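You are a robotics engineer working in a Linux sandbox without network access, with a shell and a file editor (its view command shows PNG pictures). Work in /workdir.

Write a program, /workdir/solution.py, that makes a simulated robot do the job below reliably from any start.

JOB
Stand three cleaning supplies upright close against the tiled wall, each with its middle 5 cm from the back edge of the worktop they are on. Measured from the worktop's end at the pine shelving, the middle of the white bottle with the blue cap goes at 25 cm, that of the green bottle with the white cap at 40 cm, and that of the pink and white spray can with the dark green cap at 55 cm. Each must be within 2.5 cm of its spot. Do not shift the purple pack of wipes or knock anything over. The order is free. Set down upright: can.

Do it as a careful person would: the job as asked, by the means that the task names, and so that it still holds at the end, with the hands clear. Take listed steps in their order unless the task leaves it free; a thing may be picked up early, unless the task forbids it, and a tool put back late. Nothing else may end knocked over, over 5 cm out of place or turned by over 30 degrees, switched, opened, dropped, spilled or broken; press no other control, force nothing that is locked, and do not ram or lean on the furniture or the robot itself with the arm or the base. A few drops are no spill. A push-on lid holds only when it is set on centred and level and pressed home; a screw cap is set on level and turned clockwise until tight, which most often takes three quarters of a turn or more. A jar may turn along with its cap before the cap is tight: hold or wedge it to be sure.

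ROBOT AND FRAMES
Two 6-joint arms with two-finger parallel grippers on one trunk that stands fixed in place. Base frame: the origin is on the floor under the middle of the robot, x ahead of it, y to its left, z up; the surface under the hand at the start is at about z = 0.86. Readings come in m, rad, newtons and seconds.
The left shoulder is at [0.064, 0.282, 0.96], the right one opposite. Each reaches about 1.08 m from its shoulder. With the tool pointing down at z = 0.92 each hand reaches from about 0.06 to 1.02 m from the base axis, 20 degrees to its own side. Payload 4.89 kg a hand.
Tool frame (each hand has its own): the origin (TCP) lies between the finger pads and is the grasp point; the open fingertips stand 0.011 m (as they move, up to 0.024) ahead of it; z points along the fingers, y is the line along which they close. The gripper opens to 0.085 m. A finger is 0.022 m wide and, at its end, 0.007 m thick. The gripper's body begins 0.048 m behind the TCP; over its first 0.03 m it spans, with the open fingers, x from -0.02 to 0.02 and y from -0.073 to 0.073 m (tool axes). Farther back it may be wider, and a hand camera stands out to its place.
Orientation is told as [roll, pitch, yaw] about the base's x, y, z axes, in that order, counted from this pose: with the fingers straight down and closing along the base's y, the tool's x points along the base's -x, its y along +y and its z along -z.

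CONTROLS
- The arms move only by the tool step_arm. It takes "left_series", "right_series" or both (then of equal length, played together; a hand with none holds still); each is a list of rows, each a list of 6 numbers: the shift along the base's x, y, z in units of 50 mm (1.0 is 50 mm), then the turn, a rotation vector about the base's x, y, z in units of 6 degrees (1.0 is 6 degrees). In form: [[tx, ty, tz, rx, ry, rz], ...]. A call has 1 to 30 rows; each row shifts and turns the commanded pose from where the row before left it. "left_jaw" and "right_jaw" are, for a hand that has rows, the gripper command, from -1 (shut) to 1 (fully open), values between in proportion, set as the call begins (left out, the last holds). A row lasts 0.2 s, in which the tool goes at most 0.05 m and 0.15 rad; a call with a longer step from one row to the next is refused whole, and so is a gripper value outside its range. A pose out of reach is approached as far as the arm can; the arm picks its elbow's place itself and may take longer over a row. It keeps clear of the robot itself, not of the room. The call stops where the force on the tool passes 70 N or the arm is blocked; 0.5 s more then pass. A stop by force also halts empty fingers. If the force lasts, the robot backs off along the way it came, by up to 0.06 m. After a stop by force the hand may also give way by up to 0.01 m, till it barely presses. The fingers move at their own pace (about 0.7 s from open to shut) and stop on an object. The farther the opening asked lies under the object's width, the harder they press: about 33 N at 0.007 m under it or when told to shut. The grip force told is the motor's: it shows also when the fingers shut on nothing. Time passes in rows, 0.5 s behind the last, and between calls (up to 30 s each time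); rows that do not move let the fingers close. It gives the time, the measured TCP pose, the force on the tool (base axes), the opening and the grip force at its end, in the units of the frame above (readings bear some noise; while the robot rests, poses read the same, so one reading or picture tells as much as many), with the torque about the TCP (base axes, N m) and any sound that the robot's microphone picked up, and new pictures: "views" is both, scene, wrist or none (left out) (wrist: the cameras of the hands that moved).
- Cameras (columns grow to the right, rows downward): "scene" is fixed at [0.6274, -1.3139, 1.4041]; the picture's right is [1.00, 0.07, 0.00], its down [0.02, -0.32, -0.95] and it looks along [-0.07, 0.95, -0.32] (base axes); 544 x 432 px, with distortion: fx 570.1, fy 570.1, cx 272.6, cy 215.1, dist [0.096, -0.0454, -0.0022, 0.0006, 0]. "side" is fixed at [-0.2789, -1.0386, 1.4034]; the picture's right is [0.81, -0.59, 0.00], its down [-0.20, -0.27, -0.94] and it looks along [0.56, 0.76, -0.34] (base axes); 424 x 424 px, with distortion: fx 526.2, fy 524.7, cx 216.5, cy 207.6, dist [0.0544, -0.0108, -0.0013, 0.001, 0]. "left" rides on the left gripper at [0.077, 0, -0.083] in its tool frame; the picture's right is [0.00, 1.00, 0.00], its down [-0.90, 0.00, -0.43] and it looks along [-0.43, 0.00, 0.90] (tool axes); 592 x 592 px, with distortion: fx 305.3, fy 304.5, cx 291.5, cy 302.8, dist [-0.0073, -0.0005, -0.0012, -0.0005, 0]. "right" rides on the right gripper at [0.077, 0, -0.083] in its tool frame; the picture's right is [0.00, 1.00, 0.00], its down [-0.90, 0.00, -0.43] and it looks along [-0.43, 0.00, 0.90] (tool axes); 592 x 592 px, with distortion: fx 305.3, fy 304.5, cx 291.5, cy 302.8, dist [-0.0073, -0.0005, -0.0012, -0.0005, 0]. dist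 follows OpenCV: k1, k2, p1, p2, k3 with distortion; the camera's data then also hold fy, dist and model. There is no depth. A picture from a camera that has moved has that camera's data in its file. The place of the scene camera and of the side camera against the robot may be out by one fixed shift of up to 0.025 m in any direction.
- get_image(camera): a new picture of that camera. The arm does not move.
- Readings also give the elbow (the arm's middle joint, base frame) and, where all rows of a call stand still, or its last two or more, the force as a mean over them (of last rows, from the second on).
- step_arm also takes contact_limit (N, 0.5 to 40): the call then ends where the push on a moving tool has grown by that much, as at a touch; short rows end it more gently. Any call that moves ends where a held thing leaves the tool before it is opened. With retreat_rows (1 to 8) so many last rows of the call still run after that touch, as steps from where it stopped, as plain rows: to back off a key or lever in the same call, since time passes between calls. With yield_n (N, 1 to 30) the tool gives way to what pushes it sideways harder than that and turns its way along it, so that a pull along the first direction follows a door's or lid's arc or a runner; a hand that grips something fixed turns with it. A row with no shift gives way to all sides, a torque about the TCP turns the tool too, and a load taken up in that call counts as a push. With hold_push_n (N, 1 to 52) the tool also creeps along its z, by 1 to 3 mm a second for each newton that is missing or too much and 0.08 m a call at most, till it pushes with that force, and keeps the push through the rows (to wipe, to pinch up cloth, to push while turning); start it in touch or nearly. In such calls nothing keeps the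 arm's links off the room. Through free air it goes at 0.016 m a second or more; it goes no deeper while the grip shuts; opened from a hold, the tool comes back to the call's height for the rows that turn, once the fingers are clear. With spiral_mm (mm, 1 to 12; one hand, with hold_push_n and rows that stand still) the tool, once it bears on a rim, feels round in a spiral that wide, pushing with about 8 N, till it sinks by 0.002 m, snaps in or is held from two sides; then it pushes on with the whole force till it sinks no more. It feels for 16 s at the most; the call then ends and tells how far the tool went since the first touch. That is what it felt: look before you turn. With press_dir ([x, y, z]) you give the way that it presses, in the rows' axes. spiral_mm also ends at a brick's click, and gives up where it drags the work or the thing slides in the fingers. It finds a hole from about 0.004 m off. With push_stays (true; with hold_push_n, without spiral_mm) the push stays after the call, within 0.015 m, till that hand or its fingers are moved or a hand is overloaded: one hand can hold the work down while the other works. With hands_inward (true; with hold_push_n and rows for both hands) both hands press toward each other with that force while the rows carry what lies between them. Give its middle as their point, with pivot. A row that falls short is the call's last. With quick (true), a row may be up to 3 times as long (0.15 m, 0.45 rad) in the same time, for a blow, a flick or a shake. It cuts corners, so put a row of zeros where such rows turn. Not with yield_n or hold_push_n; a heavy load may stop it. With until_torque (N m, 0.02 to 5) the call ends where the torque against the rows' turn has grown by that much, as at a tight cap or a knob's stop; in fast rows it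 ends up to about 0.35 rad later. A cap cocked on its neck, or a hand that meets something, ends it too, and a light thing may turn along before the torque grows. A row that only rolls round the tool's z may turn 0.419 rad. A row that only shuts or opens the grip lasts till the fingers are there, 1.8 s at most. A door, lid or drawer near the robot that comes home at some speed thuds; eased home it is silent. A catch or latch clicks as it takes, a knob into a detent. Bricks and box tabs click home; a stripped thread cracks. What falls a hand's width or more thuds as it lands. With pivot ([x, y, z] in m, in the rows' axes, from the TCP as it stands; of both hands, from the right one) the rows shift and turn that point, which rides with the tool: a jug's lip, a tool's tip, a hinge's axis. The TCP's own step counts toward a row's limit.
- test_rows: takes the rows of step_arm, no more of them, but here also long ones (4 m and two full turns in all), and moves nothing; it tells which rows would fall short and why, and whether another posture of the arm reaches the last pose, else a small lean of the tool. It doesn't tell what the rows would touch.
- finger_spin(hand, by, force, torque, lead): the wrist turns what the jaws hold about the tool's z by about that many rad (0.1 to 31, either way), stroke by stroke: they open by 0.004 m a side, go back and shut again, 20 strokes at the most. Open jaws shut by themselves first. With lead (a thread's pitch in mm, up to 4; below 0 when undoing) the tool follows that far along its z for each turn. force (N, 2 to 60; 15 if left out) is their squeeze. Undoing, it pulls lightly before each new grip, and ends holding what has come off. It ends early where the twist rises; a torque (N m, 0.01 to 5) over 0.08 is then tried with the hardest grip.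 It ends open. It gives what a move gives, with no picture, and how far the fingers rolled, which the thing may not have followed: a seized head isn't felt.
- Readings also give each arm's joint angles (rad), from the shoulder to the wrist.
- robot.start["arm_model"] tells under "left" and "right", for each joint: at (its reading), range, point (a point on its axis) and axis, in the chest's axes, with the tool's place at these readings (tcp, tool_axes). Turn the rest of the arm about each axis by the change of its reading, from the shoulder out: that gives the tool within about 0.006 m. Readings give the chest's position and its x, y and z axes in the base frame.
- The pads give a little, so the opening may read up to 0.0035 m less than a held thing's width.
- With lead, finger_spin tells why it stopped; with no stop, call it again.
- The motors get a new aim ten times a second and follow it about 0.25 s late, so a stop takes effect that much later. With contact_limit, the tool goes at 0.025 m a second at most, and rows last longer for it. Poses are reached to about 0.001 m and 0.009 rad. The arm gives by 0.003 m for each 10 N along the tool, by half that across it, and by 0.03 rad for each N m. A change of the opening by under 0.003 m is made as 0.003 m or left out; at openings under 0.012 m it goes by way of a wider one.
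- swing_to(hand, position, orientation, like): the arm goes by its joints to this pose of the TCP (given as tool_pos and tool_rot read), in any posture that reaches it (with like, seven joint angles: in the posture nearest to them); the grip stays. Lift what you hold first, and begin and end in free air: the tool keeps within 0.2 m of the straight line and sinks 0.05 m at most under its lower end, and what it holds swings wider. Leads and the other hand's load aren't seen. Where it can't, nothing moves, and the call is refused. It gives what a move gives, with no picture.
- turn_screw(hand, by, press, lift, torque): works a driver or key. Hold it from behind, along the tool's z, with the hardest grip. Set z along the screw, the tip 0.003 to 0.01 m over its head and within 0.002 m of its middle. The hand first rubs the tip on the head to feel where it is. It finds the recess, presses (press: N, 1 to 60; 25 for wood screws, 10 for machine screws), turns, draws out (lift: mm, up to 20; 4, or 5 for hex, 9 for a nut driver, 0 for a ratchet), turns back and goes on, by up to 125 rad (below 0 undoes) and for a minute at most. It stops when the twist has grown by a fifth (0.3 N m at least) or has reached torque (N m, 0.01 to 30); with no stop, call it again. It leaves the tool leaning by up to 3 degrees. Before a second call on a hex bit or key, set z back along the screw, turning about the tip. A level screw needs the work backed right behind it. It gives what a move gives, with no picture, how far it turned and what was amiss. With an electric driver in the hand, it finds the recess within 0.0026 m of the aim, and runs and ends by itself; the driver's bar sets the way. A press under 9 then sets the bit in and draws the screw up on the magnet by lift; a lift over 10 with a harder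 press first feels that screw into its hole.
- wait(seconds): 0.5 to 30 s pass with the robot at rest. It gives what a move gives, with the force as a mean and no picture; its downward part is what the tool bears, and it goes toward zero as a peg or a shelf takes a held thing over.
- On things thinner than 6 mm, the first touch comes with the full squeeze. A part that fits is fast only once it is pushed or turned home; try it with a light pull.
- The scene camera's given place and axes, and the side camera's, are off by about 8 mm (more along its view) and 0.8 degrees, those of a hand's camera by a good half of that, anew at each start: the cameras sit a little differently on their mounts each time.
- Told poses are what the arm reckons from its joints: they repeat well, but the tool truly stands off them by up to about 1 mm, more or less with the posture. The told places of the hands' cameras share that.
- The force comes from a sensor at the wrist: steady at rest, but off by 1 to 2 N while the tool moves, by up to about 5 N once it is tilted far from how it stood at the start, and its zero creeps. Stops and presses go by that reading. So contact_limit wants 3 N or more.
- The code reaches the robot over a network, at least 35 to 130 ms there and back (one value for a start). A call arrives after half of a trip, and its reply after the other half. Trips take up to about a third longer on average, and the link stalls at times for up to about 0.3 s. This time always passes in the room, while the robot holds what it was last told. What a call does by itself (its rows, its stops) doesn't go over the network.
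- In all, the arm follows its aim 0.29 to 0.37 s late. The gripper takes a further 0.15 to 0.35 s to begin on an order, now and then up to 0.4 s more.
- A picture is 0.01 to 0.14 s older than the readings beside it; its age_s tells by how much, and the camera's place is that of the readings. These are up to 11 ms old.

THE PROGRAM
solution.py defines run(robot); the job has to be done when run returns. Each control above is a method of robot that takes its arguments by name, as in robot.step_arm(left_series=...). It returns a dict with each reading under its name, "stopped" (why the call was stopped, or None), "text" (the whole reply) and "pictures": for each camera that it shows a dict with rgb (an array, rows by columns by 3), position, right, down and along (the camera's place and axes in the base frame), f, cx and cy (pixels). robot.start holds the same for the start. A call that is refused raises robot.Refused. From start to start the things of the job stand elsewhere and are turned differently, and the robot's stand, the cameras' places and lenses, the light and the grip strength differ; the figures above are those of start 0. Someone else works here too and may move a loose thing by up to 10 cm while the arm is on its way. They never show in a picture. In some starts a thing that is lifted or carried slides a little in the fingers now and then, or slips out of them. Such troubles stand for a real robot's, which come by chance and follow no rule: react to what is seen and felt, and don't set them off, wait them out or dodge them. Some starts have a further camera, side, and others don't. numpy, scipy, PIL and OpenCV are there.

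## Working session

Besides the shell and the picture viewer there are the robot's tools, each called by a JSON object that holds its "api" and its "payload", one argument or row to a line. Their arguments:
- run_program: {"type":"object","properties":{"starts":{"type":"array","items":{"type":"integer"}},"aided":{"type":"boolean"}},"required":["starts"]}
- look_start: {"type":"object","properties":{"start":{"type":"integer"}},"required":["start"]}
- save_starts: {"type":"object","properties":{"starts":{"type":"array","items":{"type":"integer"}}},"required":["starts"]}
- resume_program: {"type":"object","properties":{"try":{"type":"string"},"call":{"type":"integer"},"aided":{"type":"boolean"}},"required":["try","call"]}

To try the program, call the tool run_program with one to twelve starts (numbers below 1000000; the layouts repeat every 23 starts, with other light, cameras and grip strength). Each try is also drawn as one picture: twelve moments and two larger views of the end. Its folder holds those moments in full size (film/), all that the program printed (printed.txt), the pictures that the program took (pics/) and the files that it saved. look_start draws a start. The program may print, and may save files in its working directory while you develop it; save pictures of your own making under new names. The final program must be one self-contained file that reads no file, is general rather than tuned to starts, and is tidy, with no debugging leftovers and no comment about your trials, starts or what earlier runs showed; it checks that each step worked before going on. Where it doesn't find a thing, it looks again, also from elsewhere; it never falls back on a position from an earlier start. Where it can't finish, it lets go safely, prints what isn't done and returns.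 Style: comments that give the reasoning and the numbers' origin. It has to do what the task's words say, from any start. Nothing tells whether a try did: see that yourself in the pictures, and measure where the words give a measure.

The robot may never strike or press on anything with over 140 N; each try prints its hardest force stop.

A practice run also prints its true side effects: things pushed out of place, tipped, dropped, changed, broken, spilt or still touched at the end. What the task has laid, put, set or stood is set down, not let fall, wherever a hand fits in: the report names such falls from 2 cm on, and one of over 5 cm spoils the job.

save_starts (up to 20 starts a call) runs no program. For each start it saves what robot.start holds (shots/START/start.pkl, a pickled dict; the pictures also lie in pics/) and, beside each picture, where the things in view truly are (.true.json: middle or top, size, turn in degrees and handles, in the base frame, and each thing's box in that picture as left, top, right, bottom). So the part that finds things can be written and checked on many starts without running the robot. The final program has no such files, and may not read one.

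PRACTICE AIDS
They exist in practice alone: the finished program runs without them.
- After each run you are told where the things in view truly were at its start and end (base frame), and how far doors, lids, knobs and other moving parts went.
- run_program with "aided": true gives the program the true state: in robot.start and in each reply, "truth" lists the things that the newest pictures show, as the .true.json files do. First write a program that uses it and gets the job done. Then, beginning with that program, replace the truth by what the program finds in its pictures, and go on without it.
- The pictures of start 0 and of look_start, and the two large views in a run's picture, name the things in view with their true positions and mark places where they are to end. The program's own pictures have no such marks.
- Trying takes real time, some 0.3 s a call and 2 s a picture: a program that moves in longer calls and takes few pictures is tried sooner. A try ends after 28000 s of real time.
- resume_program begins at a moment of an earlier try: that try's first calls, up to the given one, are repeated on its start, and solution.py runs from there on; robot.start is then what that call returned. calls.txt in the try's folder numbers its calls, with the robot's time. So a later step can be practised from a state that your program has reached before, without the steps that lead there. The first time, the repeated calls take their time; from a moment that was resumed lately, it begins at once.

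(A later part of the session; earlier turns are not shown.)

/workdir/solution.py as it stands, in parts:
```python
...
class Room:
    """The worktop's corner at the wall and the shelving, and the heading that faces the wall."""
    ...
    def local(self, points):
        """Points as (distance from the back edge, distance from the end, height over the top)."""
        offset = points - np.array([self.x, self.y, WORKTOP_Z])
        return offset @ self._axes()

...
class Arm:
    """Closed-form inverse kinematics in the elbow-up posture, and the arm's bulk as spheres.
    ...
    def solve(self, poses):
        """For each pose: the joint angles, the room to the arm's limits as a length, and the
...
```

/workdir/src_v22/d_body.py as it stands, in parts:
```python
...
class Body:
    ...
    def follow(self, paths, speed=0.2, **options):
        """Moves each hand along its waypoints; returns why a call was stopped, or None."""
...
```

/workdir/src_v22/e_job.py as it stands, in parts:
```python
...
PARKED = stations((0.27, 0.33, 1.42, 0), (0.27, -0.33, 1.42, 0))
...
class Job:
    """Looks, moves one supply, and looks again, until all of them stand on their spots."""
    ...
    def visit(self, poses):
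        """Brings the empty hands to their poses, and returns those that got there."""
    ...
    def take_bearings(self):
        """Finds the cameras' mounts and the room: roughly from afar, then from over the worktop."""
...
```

```bash
cd /workdir && sed -n 270,520p src/c_plan.py; cat src/z_dev.py; cat build.sh
```

```text
    @cache
    def picks(self, hand, placement, choices):
        """The workable ones of the ways that `choices` gives to take a supply, as (merit, grasp, opening,
        entry), best first. Those like one that has failed lose merit, and drop out at the third miss."""
        found = []
        for cost, grasp, yaw, opening in choices(placement):
            for turn in (wrap(yaw), wrap(yaw) - np.copysign(2 * np.pi, wrap(yaw))):
                pick = grasp.pose(placement, turn)
                misses = sum(np.linalg.norm(pick[:2] - missed[:2]) < 0.02 and abs(turn - missed[4]) < 45 * DEG
                             for missed in self.missed_picks)
                if abs(turn) < 1.5 * np.pi and misses < 3:
                    entry, merit = self.best_path(hand, self.entries(hand, pick, placement.upright),
                                                  opening=opening, ignore=grasp.supply, landing=True)
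                    if entry:
                        found.append((merit - cost - 0.005 * abs(turn) - 0.012 * misses, grasp, opening, entry))
        return sorted(found, key=lambda pick: -pick[0])

    def places(self, hand, grasp, goal):
        """The workable ways to set a supply down as `goal`, as (merit, path from the carrying height), best
        first. A standing supply may be turned any way."""
        found = []
        for yaw in self.room.yaw + np.arange(-60, 61, 10) * DEG if goal.upright else [goal.yaw]:
            place = grasp.pose(goal, yaw)
            slack = min(self.arms[hand].solve(place[None])[1][0], 0.06)
            for cost, path in self.lead_ins(place):
                gap = self.gap(hand, path, grasp.width, grasp, grasp.supply, landing=True)
                if gap >= LEAST_GAP and (gap := min(gap, self.way_out(hand, place, grasp.supply)[0])) >= LEAST_GAP:
                    found.append((gap - cost + 0.2 * slack - 0.003 * abs(yaw - self.room.yaw), path))
                    break
        return sorted(found, key=lambda entry: -entry[0])

    def set_back(self, pose, depth=0.13):
        """The pose kept that far from the wall. Higher up, the arms reach no nearer than 0.13 m."""
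        return shifted(pose, -max(depth - self.room.local(pose[:3])[0], 0) * heading(self.room.yaw))

    def lead_ins(self, place):
        """Ways from the carrying height down to a set-down pose, as (cost, path), best first."""
        high, hover = (shifted(place, height * UP) for height in (CARRYING_HEIGHTS[0], HOVER))
        return [(0, [self.set_back(high, CLEARING), self.set_back(hover, RUNWAY), hover, place]),
                (AMPLE_GAP, [self.set_back(high), hover, place])]

    def in_clearing(self, placement):
        depth, along, _ = self.room.local(placement.middle)
        return depth < CLEARING and WHITE.spot - 0.07 < along < CAN.spot + 0.1

    def lift(self, hand, grasp, start, ends, height):
        """The way up from `start` to over one of `ends`, till all of the load is `height` high, or None."""
        paths = []
        for end in ends:
            rise = max(WORKTOP_Z + height - grasp.held_at(end).lowest, 0)
            paths.append([start, shifted(start, min(HOVER, rise) * UP), shifted(end, rise * UP)])
        return self.best_path(hand, paths, opening=grasp.width, grasp=grasp, ignore=grasp.supply, landing=True)[0]

    def lifts(self, hand, grasp, start, goal):
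        """The workable ways up, as (cost, height, path), best first. A supply that lies is best turned
        upright at once: so it can slide three times as far before it is lost."""
        up = self.set_back(start)
        kinds = [(0, self.leanings(hand, up))]
        if goal.upright and not grasp.held_at(start).upright:
            kinds = [(0, [np.r_[up[:3], grasp.tilt, up[4]]]), (0.006, self.leanings(hand, up))]
        return [(cost + 0.05 * height, height, path) for cost, ends in kinds for height in CARRYING_HEIGHTS
                if (path := self.lift(hand, grasp, start, ends, height))]

    def shuffle(self, hand, grasp, start, goal):
        """As `carry`, to a goal close by, with the load kept just clear of the worktop. Unless the goal
        is the supply's spot, it ends turned as the goal is."""
        if self.room.off_spot(goal) > 0.02:
            turns = np.arange(-4, 5, 2 if goal.upright else 4) + (goal.upright and grasp.across_wide)
            yaws, depths = [yaw for yaw in goal.yaw + turns * np.pi / 2 if abs(yaw - start[4]) < 135 * DEG], [0]
        else:
            yaws, depths = [start[4], *(self.room.yaw + np.arange(-60, 61, 20) * DEG)], [0, RUNWAY]
        found = []
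        for place, depth in itertools.product([grasp.pose(goal, yaw) for yaw in yaws], depths):
            poses = np.linspace(start, self.set_back(place, depth), 4 if abs(place[3] - start[3]) > 20 * DEG else 2)
            low = [shifted(pose, max(WORKTOP_Z + HOVER - grasp.held_at(pose).lowest, 0) * UP)
                   for pose in [*poses, *[place] * (depth > 0)]]
            load = carried(grasp.in_tool().spheres(), np.array(low[1:]))
            # Tilted farther than that, the wrist would be among the low things.
            if place[3] > 70 * DEG or (self.room.local(load[..., :3])[..., 0] < load[..., 3]).any():
                continue
            gap = self.gap(hand, [*low, place], grasp.width, grasp, grasp.supply, landing=True)
            if gap >= LEAST_GAP and (gap := min(gap, self.way_out(hand, place, grasp.supply)[0])) >= LEAST_GAP:
                found.append((gap + AMPLE_GAP - 0.01 * path_length(low), [start, *low, place]))
        return max(found, key=lambda way: way[0], default=None)

    def drag(self, hand, grasp, start, goal):
        """As `carry`, sliding a lying supply straight over the worktop."""
        # At first it may lean on another supply, so the first quarter of the way isn't checked.
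        shift = (goal.middle - grasp.held_at(start).middle) * (1, 1, 0)
        path = [shifted(start, share * shift) for share in (0.25, 1)]
        opening = narrow_opening(grasp)
        gap = min(self.gap(hand, path, opening, grasp, grasp.supply, landing=True),
                  self.way_out(hand, path[-1], grasp.supply, opening)[0])
        return (gap, path) if gap >= LEAST_GAP else None

    def carry(self, hand, grasp, start, goal):
        """The best way for the loaded hand, as (merit, path), or None. The path ends with a pose
        that hovers over the goal and one that sets the load down."""
        held = grasp.held_at(start)
        if np.linalg.norm((held.middle - goal.middle)[:2]) < NEAR or self.in_clearing(held) and self.in_clearing(goal):
            if way := self.shuffle(hand, grasp, start, goal):
                return way
        options = dict(opening=grasp.width, grasp=grasp, ignore=grasp.supply)
        found, lifts = [], self.lifts(hand, grasp, start, goal)
        for (merit, lead_in), (cost, height, lift) in itertools.product(self.places(hand, grasp, goal)[:4], lifts):
            end, *_, place = lead_in
            depth, along, _ = self.room.local(lift[-1][:3])
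            lane = self.room.local(end[:3])[1]
            detours = [[], [(0.3, lane)], [(depth, lane)], [(0.3, along), (0.3, lane)],
                       [(depth, along + 0.12), (0.3, lane)], [(0.3, lane + 0.12)], [(0.3, lane - 0.12)]]
            paths = [[lift[-1], *(np.r_[self.room.point(*corner)[:2], place[2] + height, end[3:]]
                                  for corner in detour), end] for detour in detours]
            path, path_merit = self.best_path(hand, paths, **options)
            if path:
                found.append((merit + path_merit - cost, lift + path[1:-1] + lead_in))
                if path_merit > AMPLE_GAP / 2:
                    break
        return max(found, key=lambda way: way[0], default=None)

    def carry_firmly(self, hand, grasp, start, goal):
        return self.carry(hand, grasp, start, goal) if grasp.firm else None

    def rake(self, placement, goal):
        """The best stroke that slides a lying supply to `goal`, or None. It needs no room beside the supply,
        so it gets one away from the wall. Drawn far from where its weight acts, the supply swings round."""
        swept = np.linspace(placement.spheres(), goal.spheres(), 5)[1:]  # at first it may lean on another
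        if any(other.upright and sphere_gap(swept, other.spheres()) < 0.01 for other in self.placements.values()):
            return None
        found = []
        for hand, height in itertools.product(HANDS, (0.10, 0.07, 0.13, 0.04)):
            paths = [rake_path(placement, goal, height, tilt * DEG, self.room.yaw + yaw * DEG)
                     for tilt in (30, 40, 50) for yaw in range(-60, 61, 15)]
            path, merit = self.best_path(hand, paths, opening=0, ignore=placement.supply, landing=True)
            if path and self.route(hand, self.hand_poses[hand], path[0]):
                found.append(Stroke(hand, path, goal, merit - 0.3 * abs(height - 0.10)))
        return best_of(found)

    def transfer(self, placement, goal, means):
        """The best way to bring a supply to `goal` by one of the means above, or None."""
        if means is Planner.rake:
            return self.rake(placement, goal)
        found, dragged = [], means is Planner.drag
        for hand in HANDS:
            picks = self.picks(hand, placement, drag_choices if dragged else grasp_choices)
            workable = 0
            for merit, grasp, opening, entry in picks[:24]:
                way = means(self, hand, grasp, entry[-1], goal)
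                if way and self.route(hand, self.hand_poses[hand], entry[0]):
                    end = grasp.held_at(way[1][-1])
                    found.append(Transfer(hand, grasp, opening, entry, end, merit + way[0], dragged))
                    workable += 1
                if workable == 3:
                    break
        return best_of(found)

    def lid_stand(self, bottle, angle):
        """The best hand to shut the white bottle's lid with and its pose over the lid, or (None, None)."""
        found = [(-np.inf, None, None)]
        for hand in HANDS:
            paths = [lid_path(bottle, angle, tilt * DEG, self.room.yaw + yaw * DEG)
                     for tilt in (35, 45, 55, 65) for yaw in sorted(range(-40, 41, 10), key=abs)]
            path, merit = self.best_path(hand, paths, ignore=WHITE)
            if path and self.route(hand, self.hand_poses[hand], path[0]):
                found.append((merit, hand, path[0]))
        return max(found, key=lambda stand: stand[0])[1:]


def fingertip_poses(points, tilt, yaw):
    """The tool's poses that put the shut fingertips on each of the points."""
    poses = [np.r_[point, tilt, yaw] for point in points]
    return [shifted(pose, -tool_axes(pose) @ FINGERTIPS) for pose in poses]


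def lid_path(bottle, angle, tilt, yaw):
    """From well over the white bottle's open lid down beside its hinge, and round that to just over the
    shut lid. The fingertips bear 8 mm off the lid's middle: that helps their lever, and is still over
    the foot. On a steep lid they bear with their side, which is a finger's 7 mm from their middle."""
    arc, side = [], np.sign(angle)
    for turn in np.linspace(abs(angle) + 30 * DEG, 10 * DEG, 6):
        lid = bottle.with_lid(side * turn)
        arc.append(lid.at(WHITE.height + 0.007 * np.sin(turn)) + side * 0.008 * lid.axes[:, 1])
    beside_lid = arc[0] - side * 0.012 * bottle.axes[:, 1]
    return fingertip_poses([bottle.at(WHITE.height + 0.06), beside_lid, *arc], tilt, yaw)


def rake_path(placement, goal, height, tilt, yaw):
    """From well over a lying supply down to its top, `height` from its foot, then along with it to `goal`,
    and up. The can would roll from under the fingertips, so they come down behind its top and push it."""
    supply, axis = placement.supply, placement.axes[:, 2]
    shift = (goal.middle - placement.middle) * (1, 1, 0)
    top = placement.at(height) + supply.half_widths(height)[0 if placement.on_edge else 1] / np.hypot(*axis[:2]) * UP
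    if supply.is_round:
        across = heading(placement.yaw + np.pi / 2)
        top -= 0.014 * np.round(across @ shift / np.linalg.norm(shift)) * across
    away = 0.14 * UP - 0.08 * heading(yaw)
    return fingertip_poses([top + away, top, top + shift, top + shift + 0.14 * UP], tilt, yaw)


def narrow_opening(grasp):
    """For tight places: it leaves each finger 11 mm, enough for the error of the finding."""
    return min(grasp.width + 0.022, FULL_OPENING)


def drag_choices(placement):
    """As grasp_choices, for a lying supply that isn't lifted: so any part of it will do, from either end."""
    for height, tilt, way in itertools.product((0.025, 0.06, 0.095, 0.13, 0.20), range(60, 121, 10), (1, -1)):
        grasp = Grasp(placement.supply, height, way * 0.011, way * tilt * DEG, across_wide=not placement.on_edge)
        yield 1e-4 * abs(tilt - 90), grasp, placement.yaw + (way < 0) * np.pi, narrow_opening(grasp)


def deep_grasp(supply, height, tilt, across_wide):
    """The grasp that reaches as near to the axis as leaves 5 mm between the supply and the edge of the
    gripper's body, which is 48 mm behind the TCP and 20 mm to its side."""
    edge_back = 0.048 * np.sin(tilt) - 0.02 * abs(np.cos(tilt))
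    edge_height = height + 0.048 * np.cos(tilt) + np.copysign(0.02 * np.sin(tilt), np.cos(tilt))
    near = supply.half_widths(min(edge_height, supply.height))[1 if across_wide else 0]
    least = 0.004 if across_wide else 0.008  # the pads come forward as they close
    return Grasp(supply, height, max(near + 0.005 - edge_back, least), tilt, across_wide)


def grasp_choices(placement):
    """Ways to grip a supply, as (cost, grasp, the tool's yaw, opening). A cost is the clearance
    that is worth giving up to avoid that way."""
    supply = placement.supply
    if not placement.upright:
        # Their weight acts about 0.1 m from the foot. Held farther from there, they swing.
        for height, tilt in itertools.product((0.10, 0.112), np.array([52, 58, 65, 78, 90, 102, 115]) * DEG):
            grasp = deep_grasp(supply, height, tilt, across_wide=not placement.on_edge)
            yield 0.012 * abs(tilt - 65 * DEG) + 0.3 * (height - 0.10), grasp, placement.yaw, FULL_OPENING
        return
    for height, tilt in supply.grips:
        thin, wide = (deep_grasp(supply, height, tilt * DEG, across_wide) for across_wide in (False, True))
        # Higher up a bottle tapers, and has less way to slide before it is lost.
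        cost = 1e-4 * abs(tilt - 55) + 0.7 * (height - supply.grips[0][0])
        if supply.is_round:
            turns = [(yaw * DEG, 0) for yaw in range(-120, 121, 20)]
        else:
            turns = [(placement.yaw + flip + skew * DEG, 7e-4 * abs(skew)) for flip in (0, np.pi)
                     for skew in range(-supply.most_skew, supply.most_skew + 1, 10)]
            for side in (-1, 1):  # its wide side leaves the open fingers only a few millimetres
                yield cost + 0.018, wide, placement.yaw + side * np.pi / 2, FULL_OPENING
        for yaw, skew_cost in turns:
            yield cost + skew_cost, thin, yaw, FULL_OPENING
            yield cost + skew_cost + 0.005, thin, yaw, narrow_opening(thin)


def path_length(path):
    legs = np.diff(path, axis=0)
    return np.linalg.norm(legs[:, :3], axis=1).sum() + 0.1 * np.linalg.norm(legs[:, 3:], axis=1).sum()


# ---- development logging (not part of the final program) ----
import sys, pickle, time
_LOG = []
def _note(*a): _LOG.append(' '.join(map(str, a)))
_perform, _look, _survey, _follow, _step, _run, _slid, _refit = Job.perform, Job.look, Job.survey, Body.follow, Body.step, run, GripWatch.has_slid, refit
_J = {}
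def perform(self, t):
    g = t.grasp
    print('%s %s h%d t%d w%d yaw %d op%d ->%s %s' % (g.supply.name[:5], t.hand[0], g.height*1e3, g.tilt/DEG, g.across_wide, t.entry[-1][4]/DEG, t.opening*1e3, self.room.local(t.goal.foot)[:2].round(2), '' if t.goal.upright else 'DRAG' if t.dragged else 'lying'))
    p = self.placements[g.supply]
    if not p.upright: print('  lies', self.room.local(p.middle).round(3), int(p.yaw/DEG), 'E'*int(p.on_edge), int(np.arcsin(p.axes[2,2])/DEG))
    _note('PERFORM', g, t.hand)
    _perform(self, t)
_rake = Job.rake
def rake(self, s):
    p = self.placements[s.goal.supply]; L = self.room.local
    print('%s %s RAKE t%d y%d' % (p.supply.name[:5], s.hand[0], s.path[0][3]/DEG, s.path[0][4]/DEG), L(p.middle).round(3), int(p.yaw/DEG), 'E'*int(p.on_edge), int(np.arcsin(p.axes[2,2])/DEG), 'at', L(s.path[1][:3]).round(2), '->', L(s.goal.middle)[:2].round(2))
    _note('RAKE'); _rake(self, s)
Job.rake = rake
def survey(self):
    _survey(self)
    _note('SURVEY', len(self.views), [(s.name[:5], p.at(.1).round(3).tolist(), int(p.yaw/DEG), p.upright, 'E'*int(p.on_edge), int(np.arcsin(min(p.axes[2,2],1))/DEG), round(float(likeness(self.views, p)), 2)) for s, p in self.placements.items()])
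    if len(self.views) > 6: print('survey views', len(self.views), [s.name[:5] for s in self.placements])
def step(self, **k):
    r = _step(self, **k); h = 'left' if 'left_series' in k else 'right'
    _note('  step', h[0], 't=%.1f' % self.reading['clock'], self.pose(h).round(3).tolist(), 'w', self.opening(h), 'F', self.reading[h+'_ft_force'], {a: b for a, b in k.items() if 'series' not in a}, r or '')
    if r and k.get('contact_limit') != 4: print('  stop t=%.0f' % self.reading['clock'], r[:70])
    return r
def has_slid(self, view, pose):
    r = _slid(self, view, pose); g = self.grasp
    _note('  watch', r, round(g.height, 3), round(g.back, 3), round(g.tilt/DEG))
    if r: print('  slid h%d b%d t%d' % (g.height*1e3, g.back*1e3, g.tilt/DEG))
    return r
_picture = Body.picture
_PICS = []
def picture(self, camera):
    p = _picture(self, camera); _note('  picture', len(_PICS), camera)
    _PICS.append(dict(hand=camera, pic=p, pose=self.pose(camera), opening=self.opening(camera), clock=self.reading['clock']))
    return p
_bear = Job.take_bearings
def take_bearings(self):
    _J['job'] = self; _bear(self); _note('ROOM', self.room, self.mounts); print('room %.3f %.3f %.1f' % (self.room.x, self.room.y, self.room.yaw/DEG))
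def refit(views, placement, *a, **k):
    r = _refit(views, placement, *a, **k)
    if sys._getframe(1).f_code.co_name == 'reach_for': _note('  refit', r.at(.1).round(4).tolist(), int(r.yaw/DEG), len(views), round(float(likeness(views, r)), 2))
    return r
Job.perform, Job.survey, Body.step, GripWatch.has_slid, Body.picture, Job.take_bearings = perform, survey, step, has_slid, picture, take_bearings
_ARM_MODEL = {'left': {'at': [0.12689, -0.03142, 0.0, 1.43414, 1.40202, 1.5708, 0.12497], 'range': [[-2.96706, 2.96706], [-1.65806, 1.95477], [0.0, 0.0], [0.03491, 2.86234], [-1.15192, 4.76475], [-2.96706, 2.96706], [-3.05433, 3.05433]], 'point': [[0.06, 0.42, 0.0], [0.0425, 0.2831, 0.0], [0.0425, 0.2831, 0.0], [0.0459, 0.4147, 0.4248], [0.4293, 0.3659, 0.4904], [0.4132, 0.2399, 0.4904], [0.5123, 0.2272, 0.3903]], 'axis': [[0.0, 0.0, -1.0], [0.1265, 0.992, 0.0], [0.0, 0.0, 0.0], [0.1265, 0.992, 0.0], [-0.1265, -0.992, 0.0], [0.992, -0.1265, -0.0008], [0.0008, -0.0001, 1.0]], 'slides': [False, False, False, False, False, False, False], 'tcp': [0.5122, 0.2273, 0.2482], 'tool_axes': [[-1.0, 0.0018, 0.0008], [0.0018, 1.0, 0.0001], [-0.0008, 0.0001, -1.0]]}, 'right': {'at': [0.36984, -0.01937, 0.0, 1.43745, 1.41843, 1.5701, 0.36792], 'range': [[-2.96706, 2.96706], [-1.65806, 1.95477], [0.0, 0.0], [0.03491, 2.86234], [-1.15192, 4.76475], [-2.96706, 2.96706], [-3.05433, 3.05433]], 'point': [[0.06, -0.42, 0.0], [0.0101, -0.2913, 0.0], [0.0101, -0.2913, 0.0], [0.0498, -0.4165, 0.4249], [0.411, -0.2764, 0.4846], [0.3651, -0.158, 0.4846], [0.4584, -0.1218, 0.3846]], 'axis': [[0.0, 0.0, 1.0], [-0.3614, 0.9324, 0.0], [0.0, 0.0, 0.0], [-0.3614, 0.9324, 0.0], [0.3614, -0.9324, 0.0], [-0.9324, -0.3614, -0.0005], [0.0002, 0.0008, -1.0]], 'slides': [False, False, False, False, False, False, False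], 'tcp': [0.4584, -0.1217, 0.2426], 'tool_axes': [[-1.0, -0.0019, -0.0002], [-0.0019, 1.0, 0.0008], [0.0002, 0.0008, -1.0]]}}
_lid_angle = lid_angle
def lid_angle(views, bottle):
    a = _lid_angle(views, bottle)
    if a or len(views) == 1: print('  lid %d from %d views' % (round(a/DEG), len(views)))
    return a
_lower = Body.lower
def lower(self, hand, distance, force=4):
    z = self.pose(hand)[2]; r = _lower(self, hand, distance, force)
    if force > 4 or self.opening(hand) < .005: print('  press', force, r, 'z %.4f -> %.4f' % (z, self.pose(hand)[2]), 'clicks', self.clicks)
    return r
Body.lower = lower
def run(robot):
    robot.start.setdefault('arm_model', _ARM_MODEL)
    t0 = time.time()
    try: _run(robot)
    finally:
        j = _J['job']; print('clock %.0f real %.0f pics %d' % (j.body.reading['clock'], time.time()-t0, len(_PICS)))
        open('log.txt', 'w').write('\n'.join(_LOG)+'\n')
        pickle.dump(dict(pics=_PICS, room=j.room and (j.room.x, j.room.y, j.room.yaw), mounts=j.mounts), open('pics.pkl', 'wb'))
cd /workdir; cat src/a_head.py src/b_see.py src/c_plan.py src/d_body.py src/e_job.py ${1:+src/z_dev.py} > solution.py; python3 -c "import solution"; rm -rf __pycache__; wc -l solution.py
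```

```bash
cd /workdir && cat runs/040_start2306/printed.txt; grep -n -B14 -A8 "upper arm" runs/040_start2306/log.txt | cut -c1-260; ls runs/040_start2306 runs/040_start2306/film
```

```text
room 0.991 0.396 0.1
green r h105 t50 w0 yaw 0 op85 ->[0.05 0.4 ] 
  stop t=61 stopped in row 5 (right hand): the held thing left the tool; the comma
The green bottle needs another try: it slipped out of the fingers.
green r h100 t90 w0 yaw -2 op85 ->[0.3 0.3] lying
  lies [0.172 0.391 0.036] -2 E 0
  stop t=130 stopped in row 12 (right hand): the force on the tool changed by as mu
  slid h105 b22 t75
green r h100 t58 w0 yaw -43 op85 ->[0.05 0.4 ] 
  lies [0.22  0.384 0.036] -43 E 0
  stop t=186 stopped in row 8 (right hand): the arm was blocked (upper arm on somet
green r h100 t58 w0 yaw -43 op85 ->[0.05 0.4 ] 
  lies [0.219 0.385 0.036] -43 E 0
The green bottle needs another try: it is not where it was.
  stop t=251 stopped in row 5 (right hand): the arm was blocked (upper arm on somet
green r h100 t65 w1 yaw -45 op85 ->[0.28 0.51] 
  lies [0.206 0.435 0.023] -45  0
  stop t=319 stopped in row 10 (right hand): the held thing left the tool; the comm
The green bottle needs another try: it slipped out of the fingers.
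green l h100 t115 w1 yaw -73 op85 ->[0.32 0.54] lying
  lies [0.249 0.501 0.023] -73  0
green r h100 t65 w1 yaw -28 op85 ->[0.26 0.57] 
  lies [0.217 0.597 0.023] -28  0
green r h130 t36 w0 yaw -1 op85 ->[0.05 0.4 ] 
spray r h138 t49 w0 yaw -20 op85 ->[0.05 0.55] 
  slid h162 b9 t48
spray r h138 t49 w0 yaw -20 op85 ->[0.05 0.55] 
  slid h163 b8 t48
spray r h138 t49 w0 yaw -20 op85 ->[0.05 0.55] 
  slid h155 b9 t48
spray r h138 t49 w0 yaw -20 op85 ->[0.05 0.55] 
  slid h157 b7 t47
spray r h138 t49 w0 yaw -20 op85 ->[0.05 0.55] 
  stop t=795 stopped in row 7 (right hand): the held thing left the tool; the comma
The spray can needs another try: it slipped out of the fingers.
spray r h138 t49 w0 yaw -20 op85 ->[0.05 0.55] 
  slid h187 b9 t56
spray r h135 t56 w0 yaw 0 op85 ->[0.05 0.55] 
  slid h163 b10 t56
spray r h135 t56 w0 yaw -20 op85 ->[0.05 0.55] 
white r h120 t55 w0 yaw 179 op85 ->[0.05 0.25] 
Done: the white bottle stands 4 mm from its spot.
Done: the green bottle stands 5 mm from its spot.
Done: the spray can stands 2 mm from its spot.
clock 1105 real 1568 pics 183
93-  step r t=171.2 [0.763, 0.02, 1.03, 0.08, -0.768] w 0.0853 F [-0.7, -0.4, 0.1] {} 
94-  picture 27 right
95-  refit [0.7611, 0.0189, 0.8965] -43 1 0.48
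96-  refit [0.7616, 0.0194, 0.8965] -43 5 0.54
97-  step r t=175.5 [0.762, 0.02, 0.954, -0.552, -0.767] w 0.0853 F [0.3, 0.5, -0.8] {'contact_limit': 6} 
98-  picture 28 right
99-  refit [0.7533, 0.0237, 0.8965] -43 1 0.59
100-  refit [0.7615, 0.0194, 0.8965] -43 6 0.52
101-  step r t=178.6 [0.761, 0.02, 0.905, -0.559, -0.768] w 0.0853 F [0.7, 0.7, -1.0] {'contact_limit': 6} 
102-  step r t=181.0 [0.761, 0.02, 0.905, -0.559, -0.767] w 0.0505 F [0.6, 0.6, -0.9] {'right_jaw': -1.0} 
103-  picture 29 right
104-  step r t=182.6 [0.761, 0.019, 0.929, -0.562, -0.767] w 0.0505 F [0.9, 0.7, -4.8] {} 
105-  picture 30 right
106-  watch False 0.1 0.008 58
107:  step r t=186.3 [0.801, 0.013, 0.981, -0.154, -0.664] w 0.0505 F [0.2, 0.2, -3.8] {} stopped in row 8 (right hand): the arm was blocked (upper arm on something outside); the commanded pose is now the measured one
108-  step r t=188.1 [0.802, 0.013, 0.981, -0.154, -0.664] w 0.0505 F [-0.1, 0.1, -3.8] {'right_jaw': -1.0} 
109-  picture 31 right
110-  watch False 0.1 0.008 58
111-  step r t=190.9 [0.788, 0.015, 0.955, -0.286, -0.7] w 0.0505 F [0.7, 0.6, -3.4] {} 
112-  picture 32 right
113-  watch False 0.1 0.008 58
114-  step r t=193.3 [0.775, 0.018, 0.941, -0.426, -0.73] w 0.0505 F [1.0, 0.8, -4.2] {} 
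115-  picture 33 right
--
133-  picture 39 right
134-  step l t=233.7 [0.271, 0.33, 1.42, -0.002, -0.007] w 0.0853 F [0.1, -0.5, -0.1] {} 
135-  step r t=235.7 [0.27, -0.33, 1.42, 0.002, -0.0] w 0.0853 F [0.3, 0.4, 0.0] {} 
136-SURVEY 4 [('white', [0.277, 0.185, 0.96], 0, np.True_, '', 90, 0.64), ('green', [0.763, 0.019, 0.896], -43, np.False_, 'E', 0, 0.58), ('spray', [0.425, -0.193, 0.96], 0, np.True_, '', 90, 0.6)]
137-PERFORM Grasp(supply=Supply(name='green bottle', spot=0.4, body=((0, 0.0345, 0.0215), (0.03, 0.0355, 0.0225), (0.062, 0.033, 0.021), (0.1, 0.0365, 0.023), (0.125, 0.0365, 0.023), (0.145, 0.0315, 0.021), (0.196, 0.013, 0.013)), cap=((0.196, 0.015, 0.015), (
138-  step r t=242.1 [0.763, 0.019, 1.03, 0.082, -0.759] w 0.0853 F [0.0, 0.3, 0.3] {} 
139-  picture 40 right
140-  refit [0.7613, 0.0178, 0.8965] -43 1 0.49
141-  refit [0.7619, 0.0184, 0.8965] -43 5 0.54
142-  step r t=246.4 [0.762, 0.018, 0.954, -0.562, -0.769] w 0.0853 F [0.6, 0.6, -1.3] {'contact_limit': 6} 
143-  picture 41 right
144-  refit [0.7744, 0.02, 0.8965] -43 1 0.02
145-  refit [0.762, 0.0186, 0.8965] -43 6 0.45
146-  step r t=248.5 [0.762, 0.018, 0.955, -0.562, -0.769] w 0.0853 F [0.5, 0.5, -1.3] {'right_jaw': 1.0} 
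147:  step r t=250.8 [0.757, 0.018, 1.019, -0.552, -0.773] w 0.0853 F [0.8, 0.8, -1.6] {} stopped in row 5 (right hand): the arm was blocked (upper arm on something outside); the commanded pose is now the measured one
148-  step r t=256.3 [0.269, -0.329, 1.42, 0.004, -0.003] w 0.0853 F [0.2, 0.6, 0.0] {} 
149-  step l t=259.5 [0.57, 0.165, 1.26, 0.379, 0.001] w 0.0853 F [-0.1, 0.1, -1.2] {} 
150-  step r t=262.5 [0.572, -0.225, 1.26, 0.377, 0.004] w 0.0853 F [-1.1, 0.0, 0.3] {} 
151-  picture 42 left
152-  picture 43 right
153-  step l t=265.4 [0.36, 0.2, 1.37, 0.005, 0.0] w 0.0853 F [0.3, -0.4, 0.1] {} 
154-  step r t=268.0 [0.36, -0.25, 1.37, 0.007, 0.002] w 0.0853 F [0.2, 0.1, -0.1] {} 
155-  picture 44 left
runs/040_start2306:
calls.txt
film
film.png
log.txt
pics
pics.pkl
printed.txt
solution.py

runs/040_start2306/film:
00_0s.png
01_28s.png
02_76s.png
03_122s.png
04_175s.png
05_225s.png
06_336s.png
07_428s.png
08_614s.png
09_764s.png
10_996s.png
11_1105s.png
```

```bash
cd /workdir && cat runs/040_start2321/printed.txt; grep -n -B22 -A14 "t=316" runs/040_start2321/log.txt | cut -c1-260
```

```text
room 0.993 0.344 -0.1
white r h120 t55 w0 yaw 2 op85 ->[0.05 0.25] 
  stop t=55 stopped in row 7 (right hand): the held thing left the tool; the comma
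The white bottle needs another try: it slipped out of the fingers.
white r h120 t55 w0 yaw -14 op85 ->[0.05 0.25] 
  slid h148 b11 t55
white r h120 t55 w0 yaw -14 op85 ->[0.05 0.25] 
  slid h143 b9 t54
white r h120 t55 w0 yaw -13 op85 ->[0.05 0.25] 
spray r h135 t56 w0 yaw -40 op85 ->[0.05 0.55] 
  stop t=316 stopped in row 8 (right hand): the force on the tool passed its limit 
  slid h207 b6 t55
spray r h135 t56 w0 yaw -59 op85 ->[0.05 0.55] 
green l h105 t50 w0 yaw -165 op85 ->[0.05 0.4 ] 
  slid h130 b12 t49
green l h105 t50 w0 yaw -163 op85 ->[0.05 0.4 ] 
Done: the white bottle stands 4 mm from its spot.
Done: the green bottle stands 2 mm from its spot.
Done: the spray can stands 1 mm from its spot.
clock 559 real 853 pics 91
161-  picture 46 right
162-  refit [0.406, -0.1746, 0.96] 0 1 0.83
163-  refit [0.4075, -0.1756, 0.96] 0 5 0.61
164-  step r t=294.9 [0.402, -0.171, 1.066, 0.976, -0.695] w 0.0848 F [-0.2, -1.2, -1.0] {'contact_limit': 6} 
165-  picture 47 right
166-  refit [0.4073, -0.1754, 0.96] 0 1 0.68
167-  refit [0.4074, -0.1756, 0.96] 0 6 0.62
168-  step r t=298.9 [0.402, -0.171, 0.995, 0.976, -0.703] w 0.0848 F [0.2, -1.1, -1.4] {'contact_limit': 6} 
169-  step r t=301.4 [0.402, -0.171, 0.995, 0.976, -0.703] w 0.0568 F [-1.3, -1.4, 1.9] {'right_jaw': -1.0} 
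170-  picture 48 right
171-  step r t=303.2 [0.401, -0.17, 1.02, 0.976, -0.703] w 0.0568 F [-0.5, -1.1, -5.1] {} 
172-  picture 49 right
173-  watch False 0.135 0.008 56
174-  step r t=306.0 [0.402, -0.171, 1.13, 0.976, -0.703] w 0.0568 F [-1.0, -1.3, -5.2] {} 
175-  picture 50 right
176-  watch False 0.135 0.008 56
177-  step r t=309.3 [0.562, -0.186, 1.131, 0.979, -0.615] w 0.0565 F [-0.1, -0.8, -4.1] {} 
178-  picture 51 right
179-  watch False 0.135 0.008 56
180-  step r t=312.6 [0.721, -0.201, 1.13, 0.979, -0.527] w 0.0565 F [-0.3, -1.6, -4.6] {} 
181-  picture 52 right
182-  watch False 0.135 0.008 56
183:  step r t=316.3 [0.797, -0.203, 1.055, 0.935, -0.532] w 0.0575 F [-2.0, -1.7, 2.1] {} stopped in row 8 (right hand): the force on the tool passed its limit at 70 N (the readings are from after the stop); the commanded pose is now the measured one
184-  step r t=318.3 [0.797, -0.203, 1.055, 0.943, -0.532] w 0.0575 F [-2.5, -0.7, 7.1] {'right_jaw': -1.0} 
185-  picture 53 right
186-  watch True 0.208 0.007 56
187-  step r t=319.7 [0.796, -0.202, 1.055, 0.943, -0.533] w 0.0575 F [-1.0, -1.6, 3.0] {'contact_limit': 4} stopped in row 1 (right hand): the force on the tool changed by as much as was asked; the commanded pose now lies on the row's line, as far along as th
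188-  step r t=322.1 [0.796, -0.202, 1.055, 0.943, -0.533] w 0.0853 F [-0.2, -0.9, -0.6] {'right_jaw': 1.0} 
189-  step r t=324.7 [0.797, -0.203, 1.135, 0.941, -0.532] w 0.0853 F [-1.0, -1.4, -1.7] {} 
190-  step r t=329.2 [0.27, -0.329, 1.419, -0.0, -0.002] w 0.0853 F [-0.8, -1.3, -0.3] {} 
191-  step l t=332.7 [0.573, 0.116, 1.26, 0.38, 0.004] w 0.0853 F [-1.3, 0.8, 0.9] {} 
192-  step r t=335.9 [0.572, -0.276, 1.26, 0.382, 0.004] w 0.0853 F [-0.2, 0.5, -0.3] {} 
193-  picture 54 left
194-  picture 55 right
195-  step l t=338.9 [0.359, 0.199, 1.37, 0.003, -0.004] w 0.0853 F [0.5, -0.2, -0.4] {} 
196-  step r t=341.4 [0.36, -0.25, 1.371, -0.0, -0.003] w 0.0853 F [0.4, -0.8, -0.3] {} 
197-  picture 56 left
```

```bash
cd /workdir && cat > /tmp/u.py <<'E'
import sys,pickle,numpy as np
sys.path.insert(0,'/workdir')
import solution as S
start={'arm_model':S._ARM_MODEL,'chest position':[0,0,.96]}
arm=S.Arm(start,'right'); room=S.Room(0.991,0.396,0.1*S.DEG)
np.set_printoptions(precision=3,suppress=True,linewidth=200)
for p in ([0.761,0.02,0.905,-0.559,-0.768],[0.801,0.013,0.981,-0.154,-0.664],[0.757,0.018,1.019,-0.552,-0.773],[0.762,0.018,0.954,-0.562,-0.769],[0.763,0.019,1.03,0.082,-0.759]):
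    a,r,l=arm.solve(np.array([p]))
    print(p,a[0],r); print(l[0][:13].T); print(room.local(l[0][:13,:3]).T)
E
python3 /tmp/u.py; sed -n 1,400p runs/040_start2306/calls.txt | grep -n -i -B2 -A2 "186\.\|250\." | cut -c1-300 | head -40
```

```text
[0.761, 0.02, 0.905, -0.559, -0.768] [0.261 1.06  0.579 1.327 1.099 0.954] [0.029]
[[ 0.035  0.019  0.024  0.076  0.127  0.178  0.229  0.28   0.331  0.383  0.397  0.418  0.418]
 [-0.327 -0.265 -0.287 -0.273 -0.259 -0.246 -0.232 -0.218 -0.205 -0.191 -0.244 -0.324 -0.324]
 [ 0.96   0.96   0.96   0.99   1.019  1.049  1.079  1.108  1.138  1.168  1.168  1.168  1.168]
 [ 0.06   0.06   0.06   0.06   0.06   0.06   0.06   0.06   0.06   0.06   0.06   0.06   0.042]]
[[0.957 0.974 0.968 0.917 0.865 0.814 0.763 0.712 0.661 0.609 0.595 0.574 0.574]
 [0.721 0.66  0.681 0.667 0.654 0.64  0.627 0.613 0.599 0.586 0.639 0.719 0.719]
 [0.1   0.1   0.1   0.13  0.159 0.189 0.219 0.248 0.278 0.308 0.308 0.308 0.308]]
[0.801, 0.013, 0.981, -0.154, -0.664] [0.335 1.094 0.288 1.298 1.441 0.994] [0.003]
[[ 0.028  0.007  0.015  0.066  0.116  0.167  0.218  0.269  0.32   0.371  0.389  0.417  0.417]
 [-0.329 -0.269 -0.29  -0.272 -0.254 -0.236 -0.219 -0.201 -0.183 -0.165 -0.218 -0.296 -0.296]
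 [ 0.96   0.96   0.96   0.988  1.016  1.044  1.071  1.099  1.127  1.155  1.155  1.155  1.155]
 [ 0.06   0.06   0.06   0.06   0.06   0.06   0.06   0.06   0.06   0.06   0.06   0.06   0.042]]
[[0.964 0.985 0.978 0.927 0.876 0.825 0.774 0.723 0.672 0.621 0.603 0.576 0.576]
 [0.723 0.663 0.684 0.666 0.649 0.631 0.613 0.596 0.578 0.56  0.613 0.691 0.691]
 [0.1   0.1   0.1   0.128 0.156 0.184 0.211 0.239 0.267 0.295 0.295 0.295 0.295]]
[0.757, 0.018, 1.019, -0.552, -0.773] [0.261 1.088 0.231 1.014 1.103 0.961] [0.]
[[ 0.035  0.019  0.024  0.076  0.128  0.18   0.232  0.284  0.336  0.388  0.402  0.424  0.424]
 [-0.327 -0.265 -0.287 -0.273 -0.259 -0.245 -0.231 -0.217 -0.203 -0.189 -0.243 -0.323 -0.323]
 [ 0.96   0.96   0.96   0.988  1.016  1.045  1.073  1.101  1.129  1.157  1.157  1.157  1.157]
 [ 0.06   0.06   0.06   0.06   0.06   0.06   0.06   0.06   0.06   0.06   0.06   0.06   0.042]]
[[0.957 0.974 0.968 0.916 0.864 0.812 0.76  0.708 0.656 0.604 0.59  0.569 0.569]
 [0.721 0.66  0.681 0.667 0.653 0.64  0.626 0.612 0.598 0.584 0.638 0.718 0.718]
 [0.1   0.1   0.1   0.128 0.156 0.185 0.213 0.241 0.269 0.297 0.297 0.297 0.297]]
[0.762, 0.018, 0.954, -0.562, -0.769] [0.258 1.06  0.454 1.199 1.097 0.95 ] [0.016]
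[[ 0.035  0.019  0.025  0.076  0.127  0.178  0.23   0.281  0.332  0.383  0.397  0.419  0.419]
 [-0.327 -0.265 -0.287 -0.273 -0.26  -0.246 -0.232 -0.219 -0.205 -0.192 -0.245 -0.325 -0.325]
 [ 0.96   0.96   0.96   0.99   1.019  1.049  1.079  1.108  1.138  1.168  1.168  1.168  1.168]
 [ 0.06   0.06   0.06   0.06   0.06   0.06   0.06   0.06   0.06   0.06   0.06   0.06   0.042]]
[[0.957 0.973 0.967 0.916 0.865 0.814 0.762 0.711 0.66  0.609 0.595 0.574 0.574]
 [0.721 0.659 0.681 0.667 0.654 0.641 0.627 0.614 0.6   0.587 0.64  0.72  0.72 ]
 [0.1   0.1   0.1   0.13  0.159 0.189 0.219 0.248 0.278 0.308 0.308 0.308 0.308]]
[0.763, 0.019, 1.03, 0.082, -0.759] [0.418 0.861 0.63  1.523 1.647 1.176] [0.035]
[[ 0.021 -0.005  0.004  0.046  0.088  0.13   0.172  0.214  0.256  0.299  0.321  0.355  0.355]
 [-0.332 -0.274 -0.294 -0.275 -0.256 -0.238 -0.219 -0.2   -0.182 -0.163 -0.213 -0.289 -0.289]
 [ 0.96   0.96   0.96   1.     1.039  1.079  1.118  1.158  1.197  1.237  1.237  1.237  1.237]
 [ 0.06   0.06   0.06   0.06   0.06   0.06   0.06   0.06   0.06   0.06   0.06   0.06   0.042]]
[[0.972 0.997 0.988 0.946 0.904 0.862 0.82  0.778 0.736 0.693 0.671 0.638 0.638]
 [0.726 0.668 0.688 0.67  0.651 0.632 0.614 0.595 0.576 0.558 0.608 0.684 0.684]
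 [0.1   0.1   0.1   0.14  0.179 0.219 0.258 0.298 0.337 0.377 0.377 0.377 0.377]]
80-80 182.6 s step_arm
81-81 182.7 s get_image
82:82 186.3 s step_arm
83-83 188.1 s step_arm
84-84 188.2 s get_image
--
109-109 246.4 s get_image
110-110 248.5 s step_arm
111:111 250.8 s step_arm
112-112 256.3 s step_arm
113-113 259.5 s step_arm
```

View /workdir/runs/040_start2306/film.png

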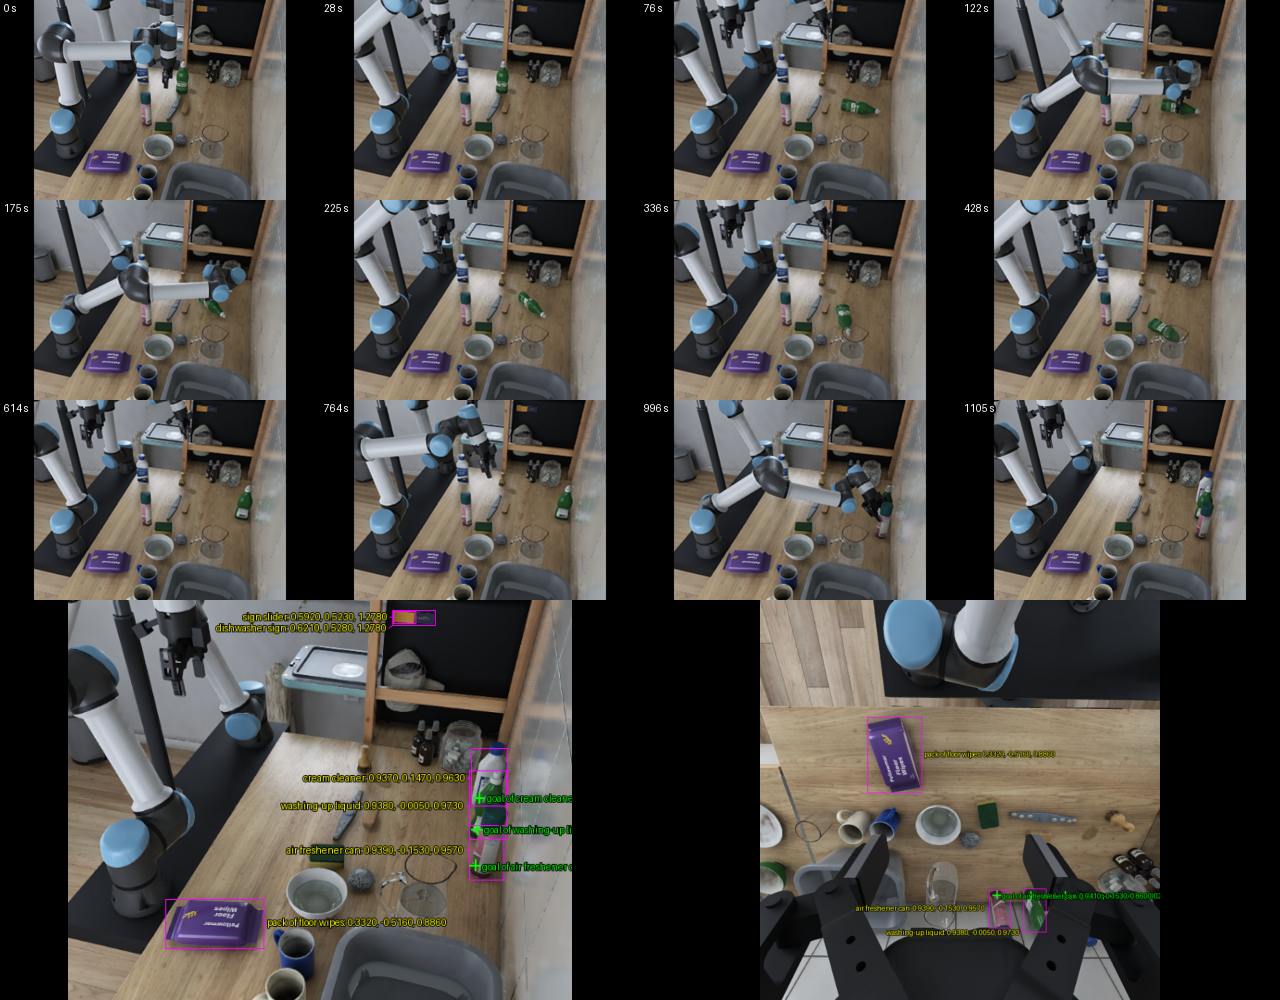

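```bash
cd /workdir && grep SURVEY runs/040_start2306/log.txt | cut -c1-260 | head -8; cat > src/z_elbow.py <<'E'


def run(robot):
    job = Job(robot); body = job.body
    job.take_bearings(); job.visit(PARKED)
    arm = job.arms['right']
    np.set_printoptions(precision=3, suppress=True)
    for tilt, yaw, z in ((-0.552, -0.773, 1.25), (-0.154, -0.664, 1.25), (0.9, -0.3, 1.3)):
        for want in (0.04, 0.02, 0.01, 0.006, 0.003, 0.0):
            way = np.array([np.cos(0.45), np.sin(0.45), 0])
            lo, hi = 0.45, 1.2
            for _ in range(30):
                mid = (lo + hi) / 2
                pose = np.r_[np.array([0.06, -0.42, z]) + mid * way, tilt, yaw]
                if arm.solve(pose[None])[1][0] > want: lo = mid
                else: hi = mid
            if pose[0] > 0.85: continue
            r = body.follow({'right': [pose]})
            a, room, l = arm.solve(body.pose('right')[None])
            print(want, pose, r, 'model', a[0, 1:3], l[0, 11, :3], 'read', np.array(body.reading['right_joint angles'])[[1, 3]], body.reading['right_elbow'])
        body.follow({'right': [PARKED['right']]})
E
cat src/a_head.py src/b_see.py src/c_plan.py src/d_body.py src/e_job.py src/z_elbow.py > solution.py
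```

```text
SURVEY 4 [('white', [0.277, 0.185, 0.96], 0, np.True_, '', 90, 0.65), ('green', [0.554, 0.154, 0.96], 0, np.True_, '', 90, 0.79), ('spray', [0.425, -0.192, 0.96], 0, np.True_, '', 90, 0.6)]
SURVEY 4 [('white', [0.277, 0.185, 0.96], 0, np.True_, '', 90, 0.64), ('green', [0.806, 0.006, 0.896], -2, np.False_, 'E', 0, 0.39), ('spray', [0.425, -0.193, 0.96], 0, np.True_, '', 90, 0.6)]
SURVEY 4 [('white', [0.277, 0.185, 0.96], -1, np.True_, '', 90, 0.65), ('green', [0.762, 0.02, 0.896], -43, np.False_, 'E', 0, 0.57), ('spray', [0.425, -0.193, 0.96], 0, np.True_, '', 90, 0.6)]
SURVEY 4 [('white', [0.277, 0.185, 0.96], 0, np.True_, '', 90, 0.64), ('green', [0.763, 0.019, 0.896], -43, np.False_, 'E', 0, 0.58), ('spray', [0.425, -0.193, 0.96], 0, np.True_, '', 90, 0.6)]
SURVEY 5 [('white', [0.277, 0.185, 0.96], 0, np.True_, '', 90, 0.67), ('green', [0.776, -0.03, 0.883], -45, np.False_, '', 0, 0.52), ('spray', [0.426, -0.193, 0.96], 0, np.True_, '', 90, 0.6)]
SURVEY 4 [('white', [0.277, 0.185, 0.96], 0, np.True_, '', 90, 0.65), ('green', [0.739, -0.093, 0.883], -73, np.False_, '', 0, 0.62), ('spray', [0.425, -0.193, 0.96], 0, np.True_, '', 90, 0.59)]
SURVEY 4 [('white', [0.277, 0.185, 0.96], 0, np.True_, '', 90, 0.67), ('green', [0.763, -0.195, 0.883], -28, np.False_, '', 0, 0.35), ('spray', [0.425, -0.193, 0.96], 0, np.True_, '', 90, 0.59)]
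SURVEY 4 [('white', [0.277, 0.185, 0.96], 0, np.True_, '', 90, 0.65), ('green', [0.729, -0.176, 0.96], -1, np.True_, '', 89, 0.61), ('spray', [0.425, -0.193, 0.96], 0, np.True_, '', 90, 0.6)]
```

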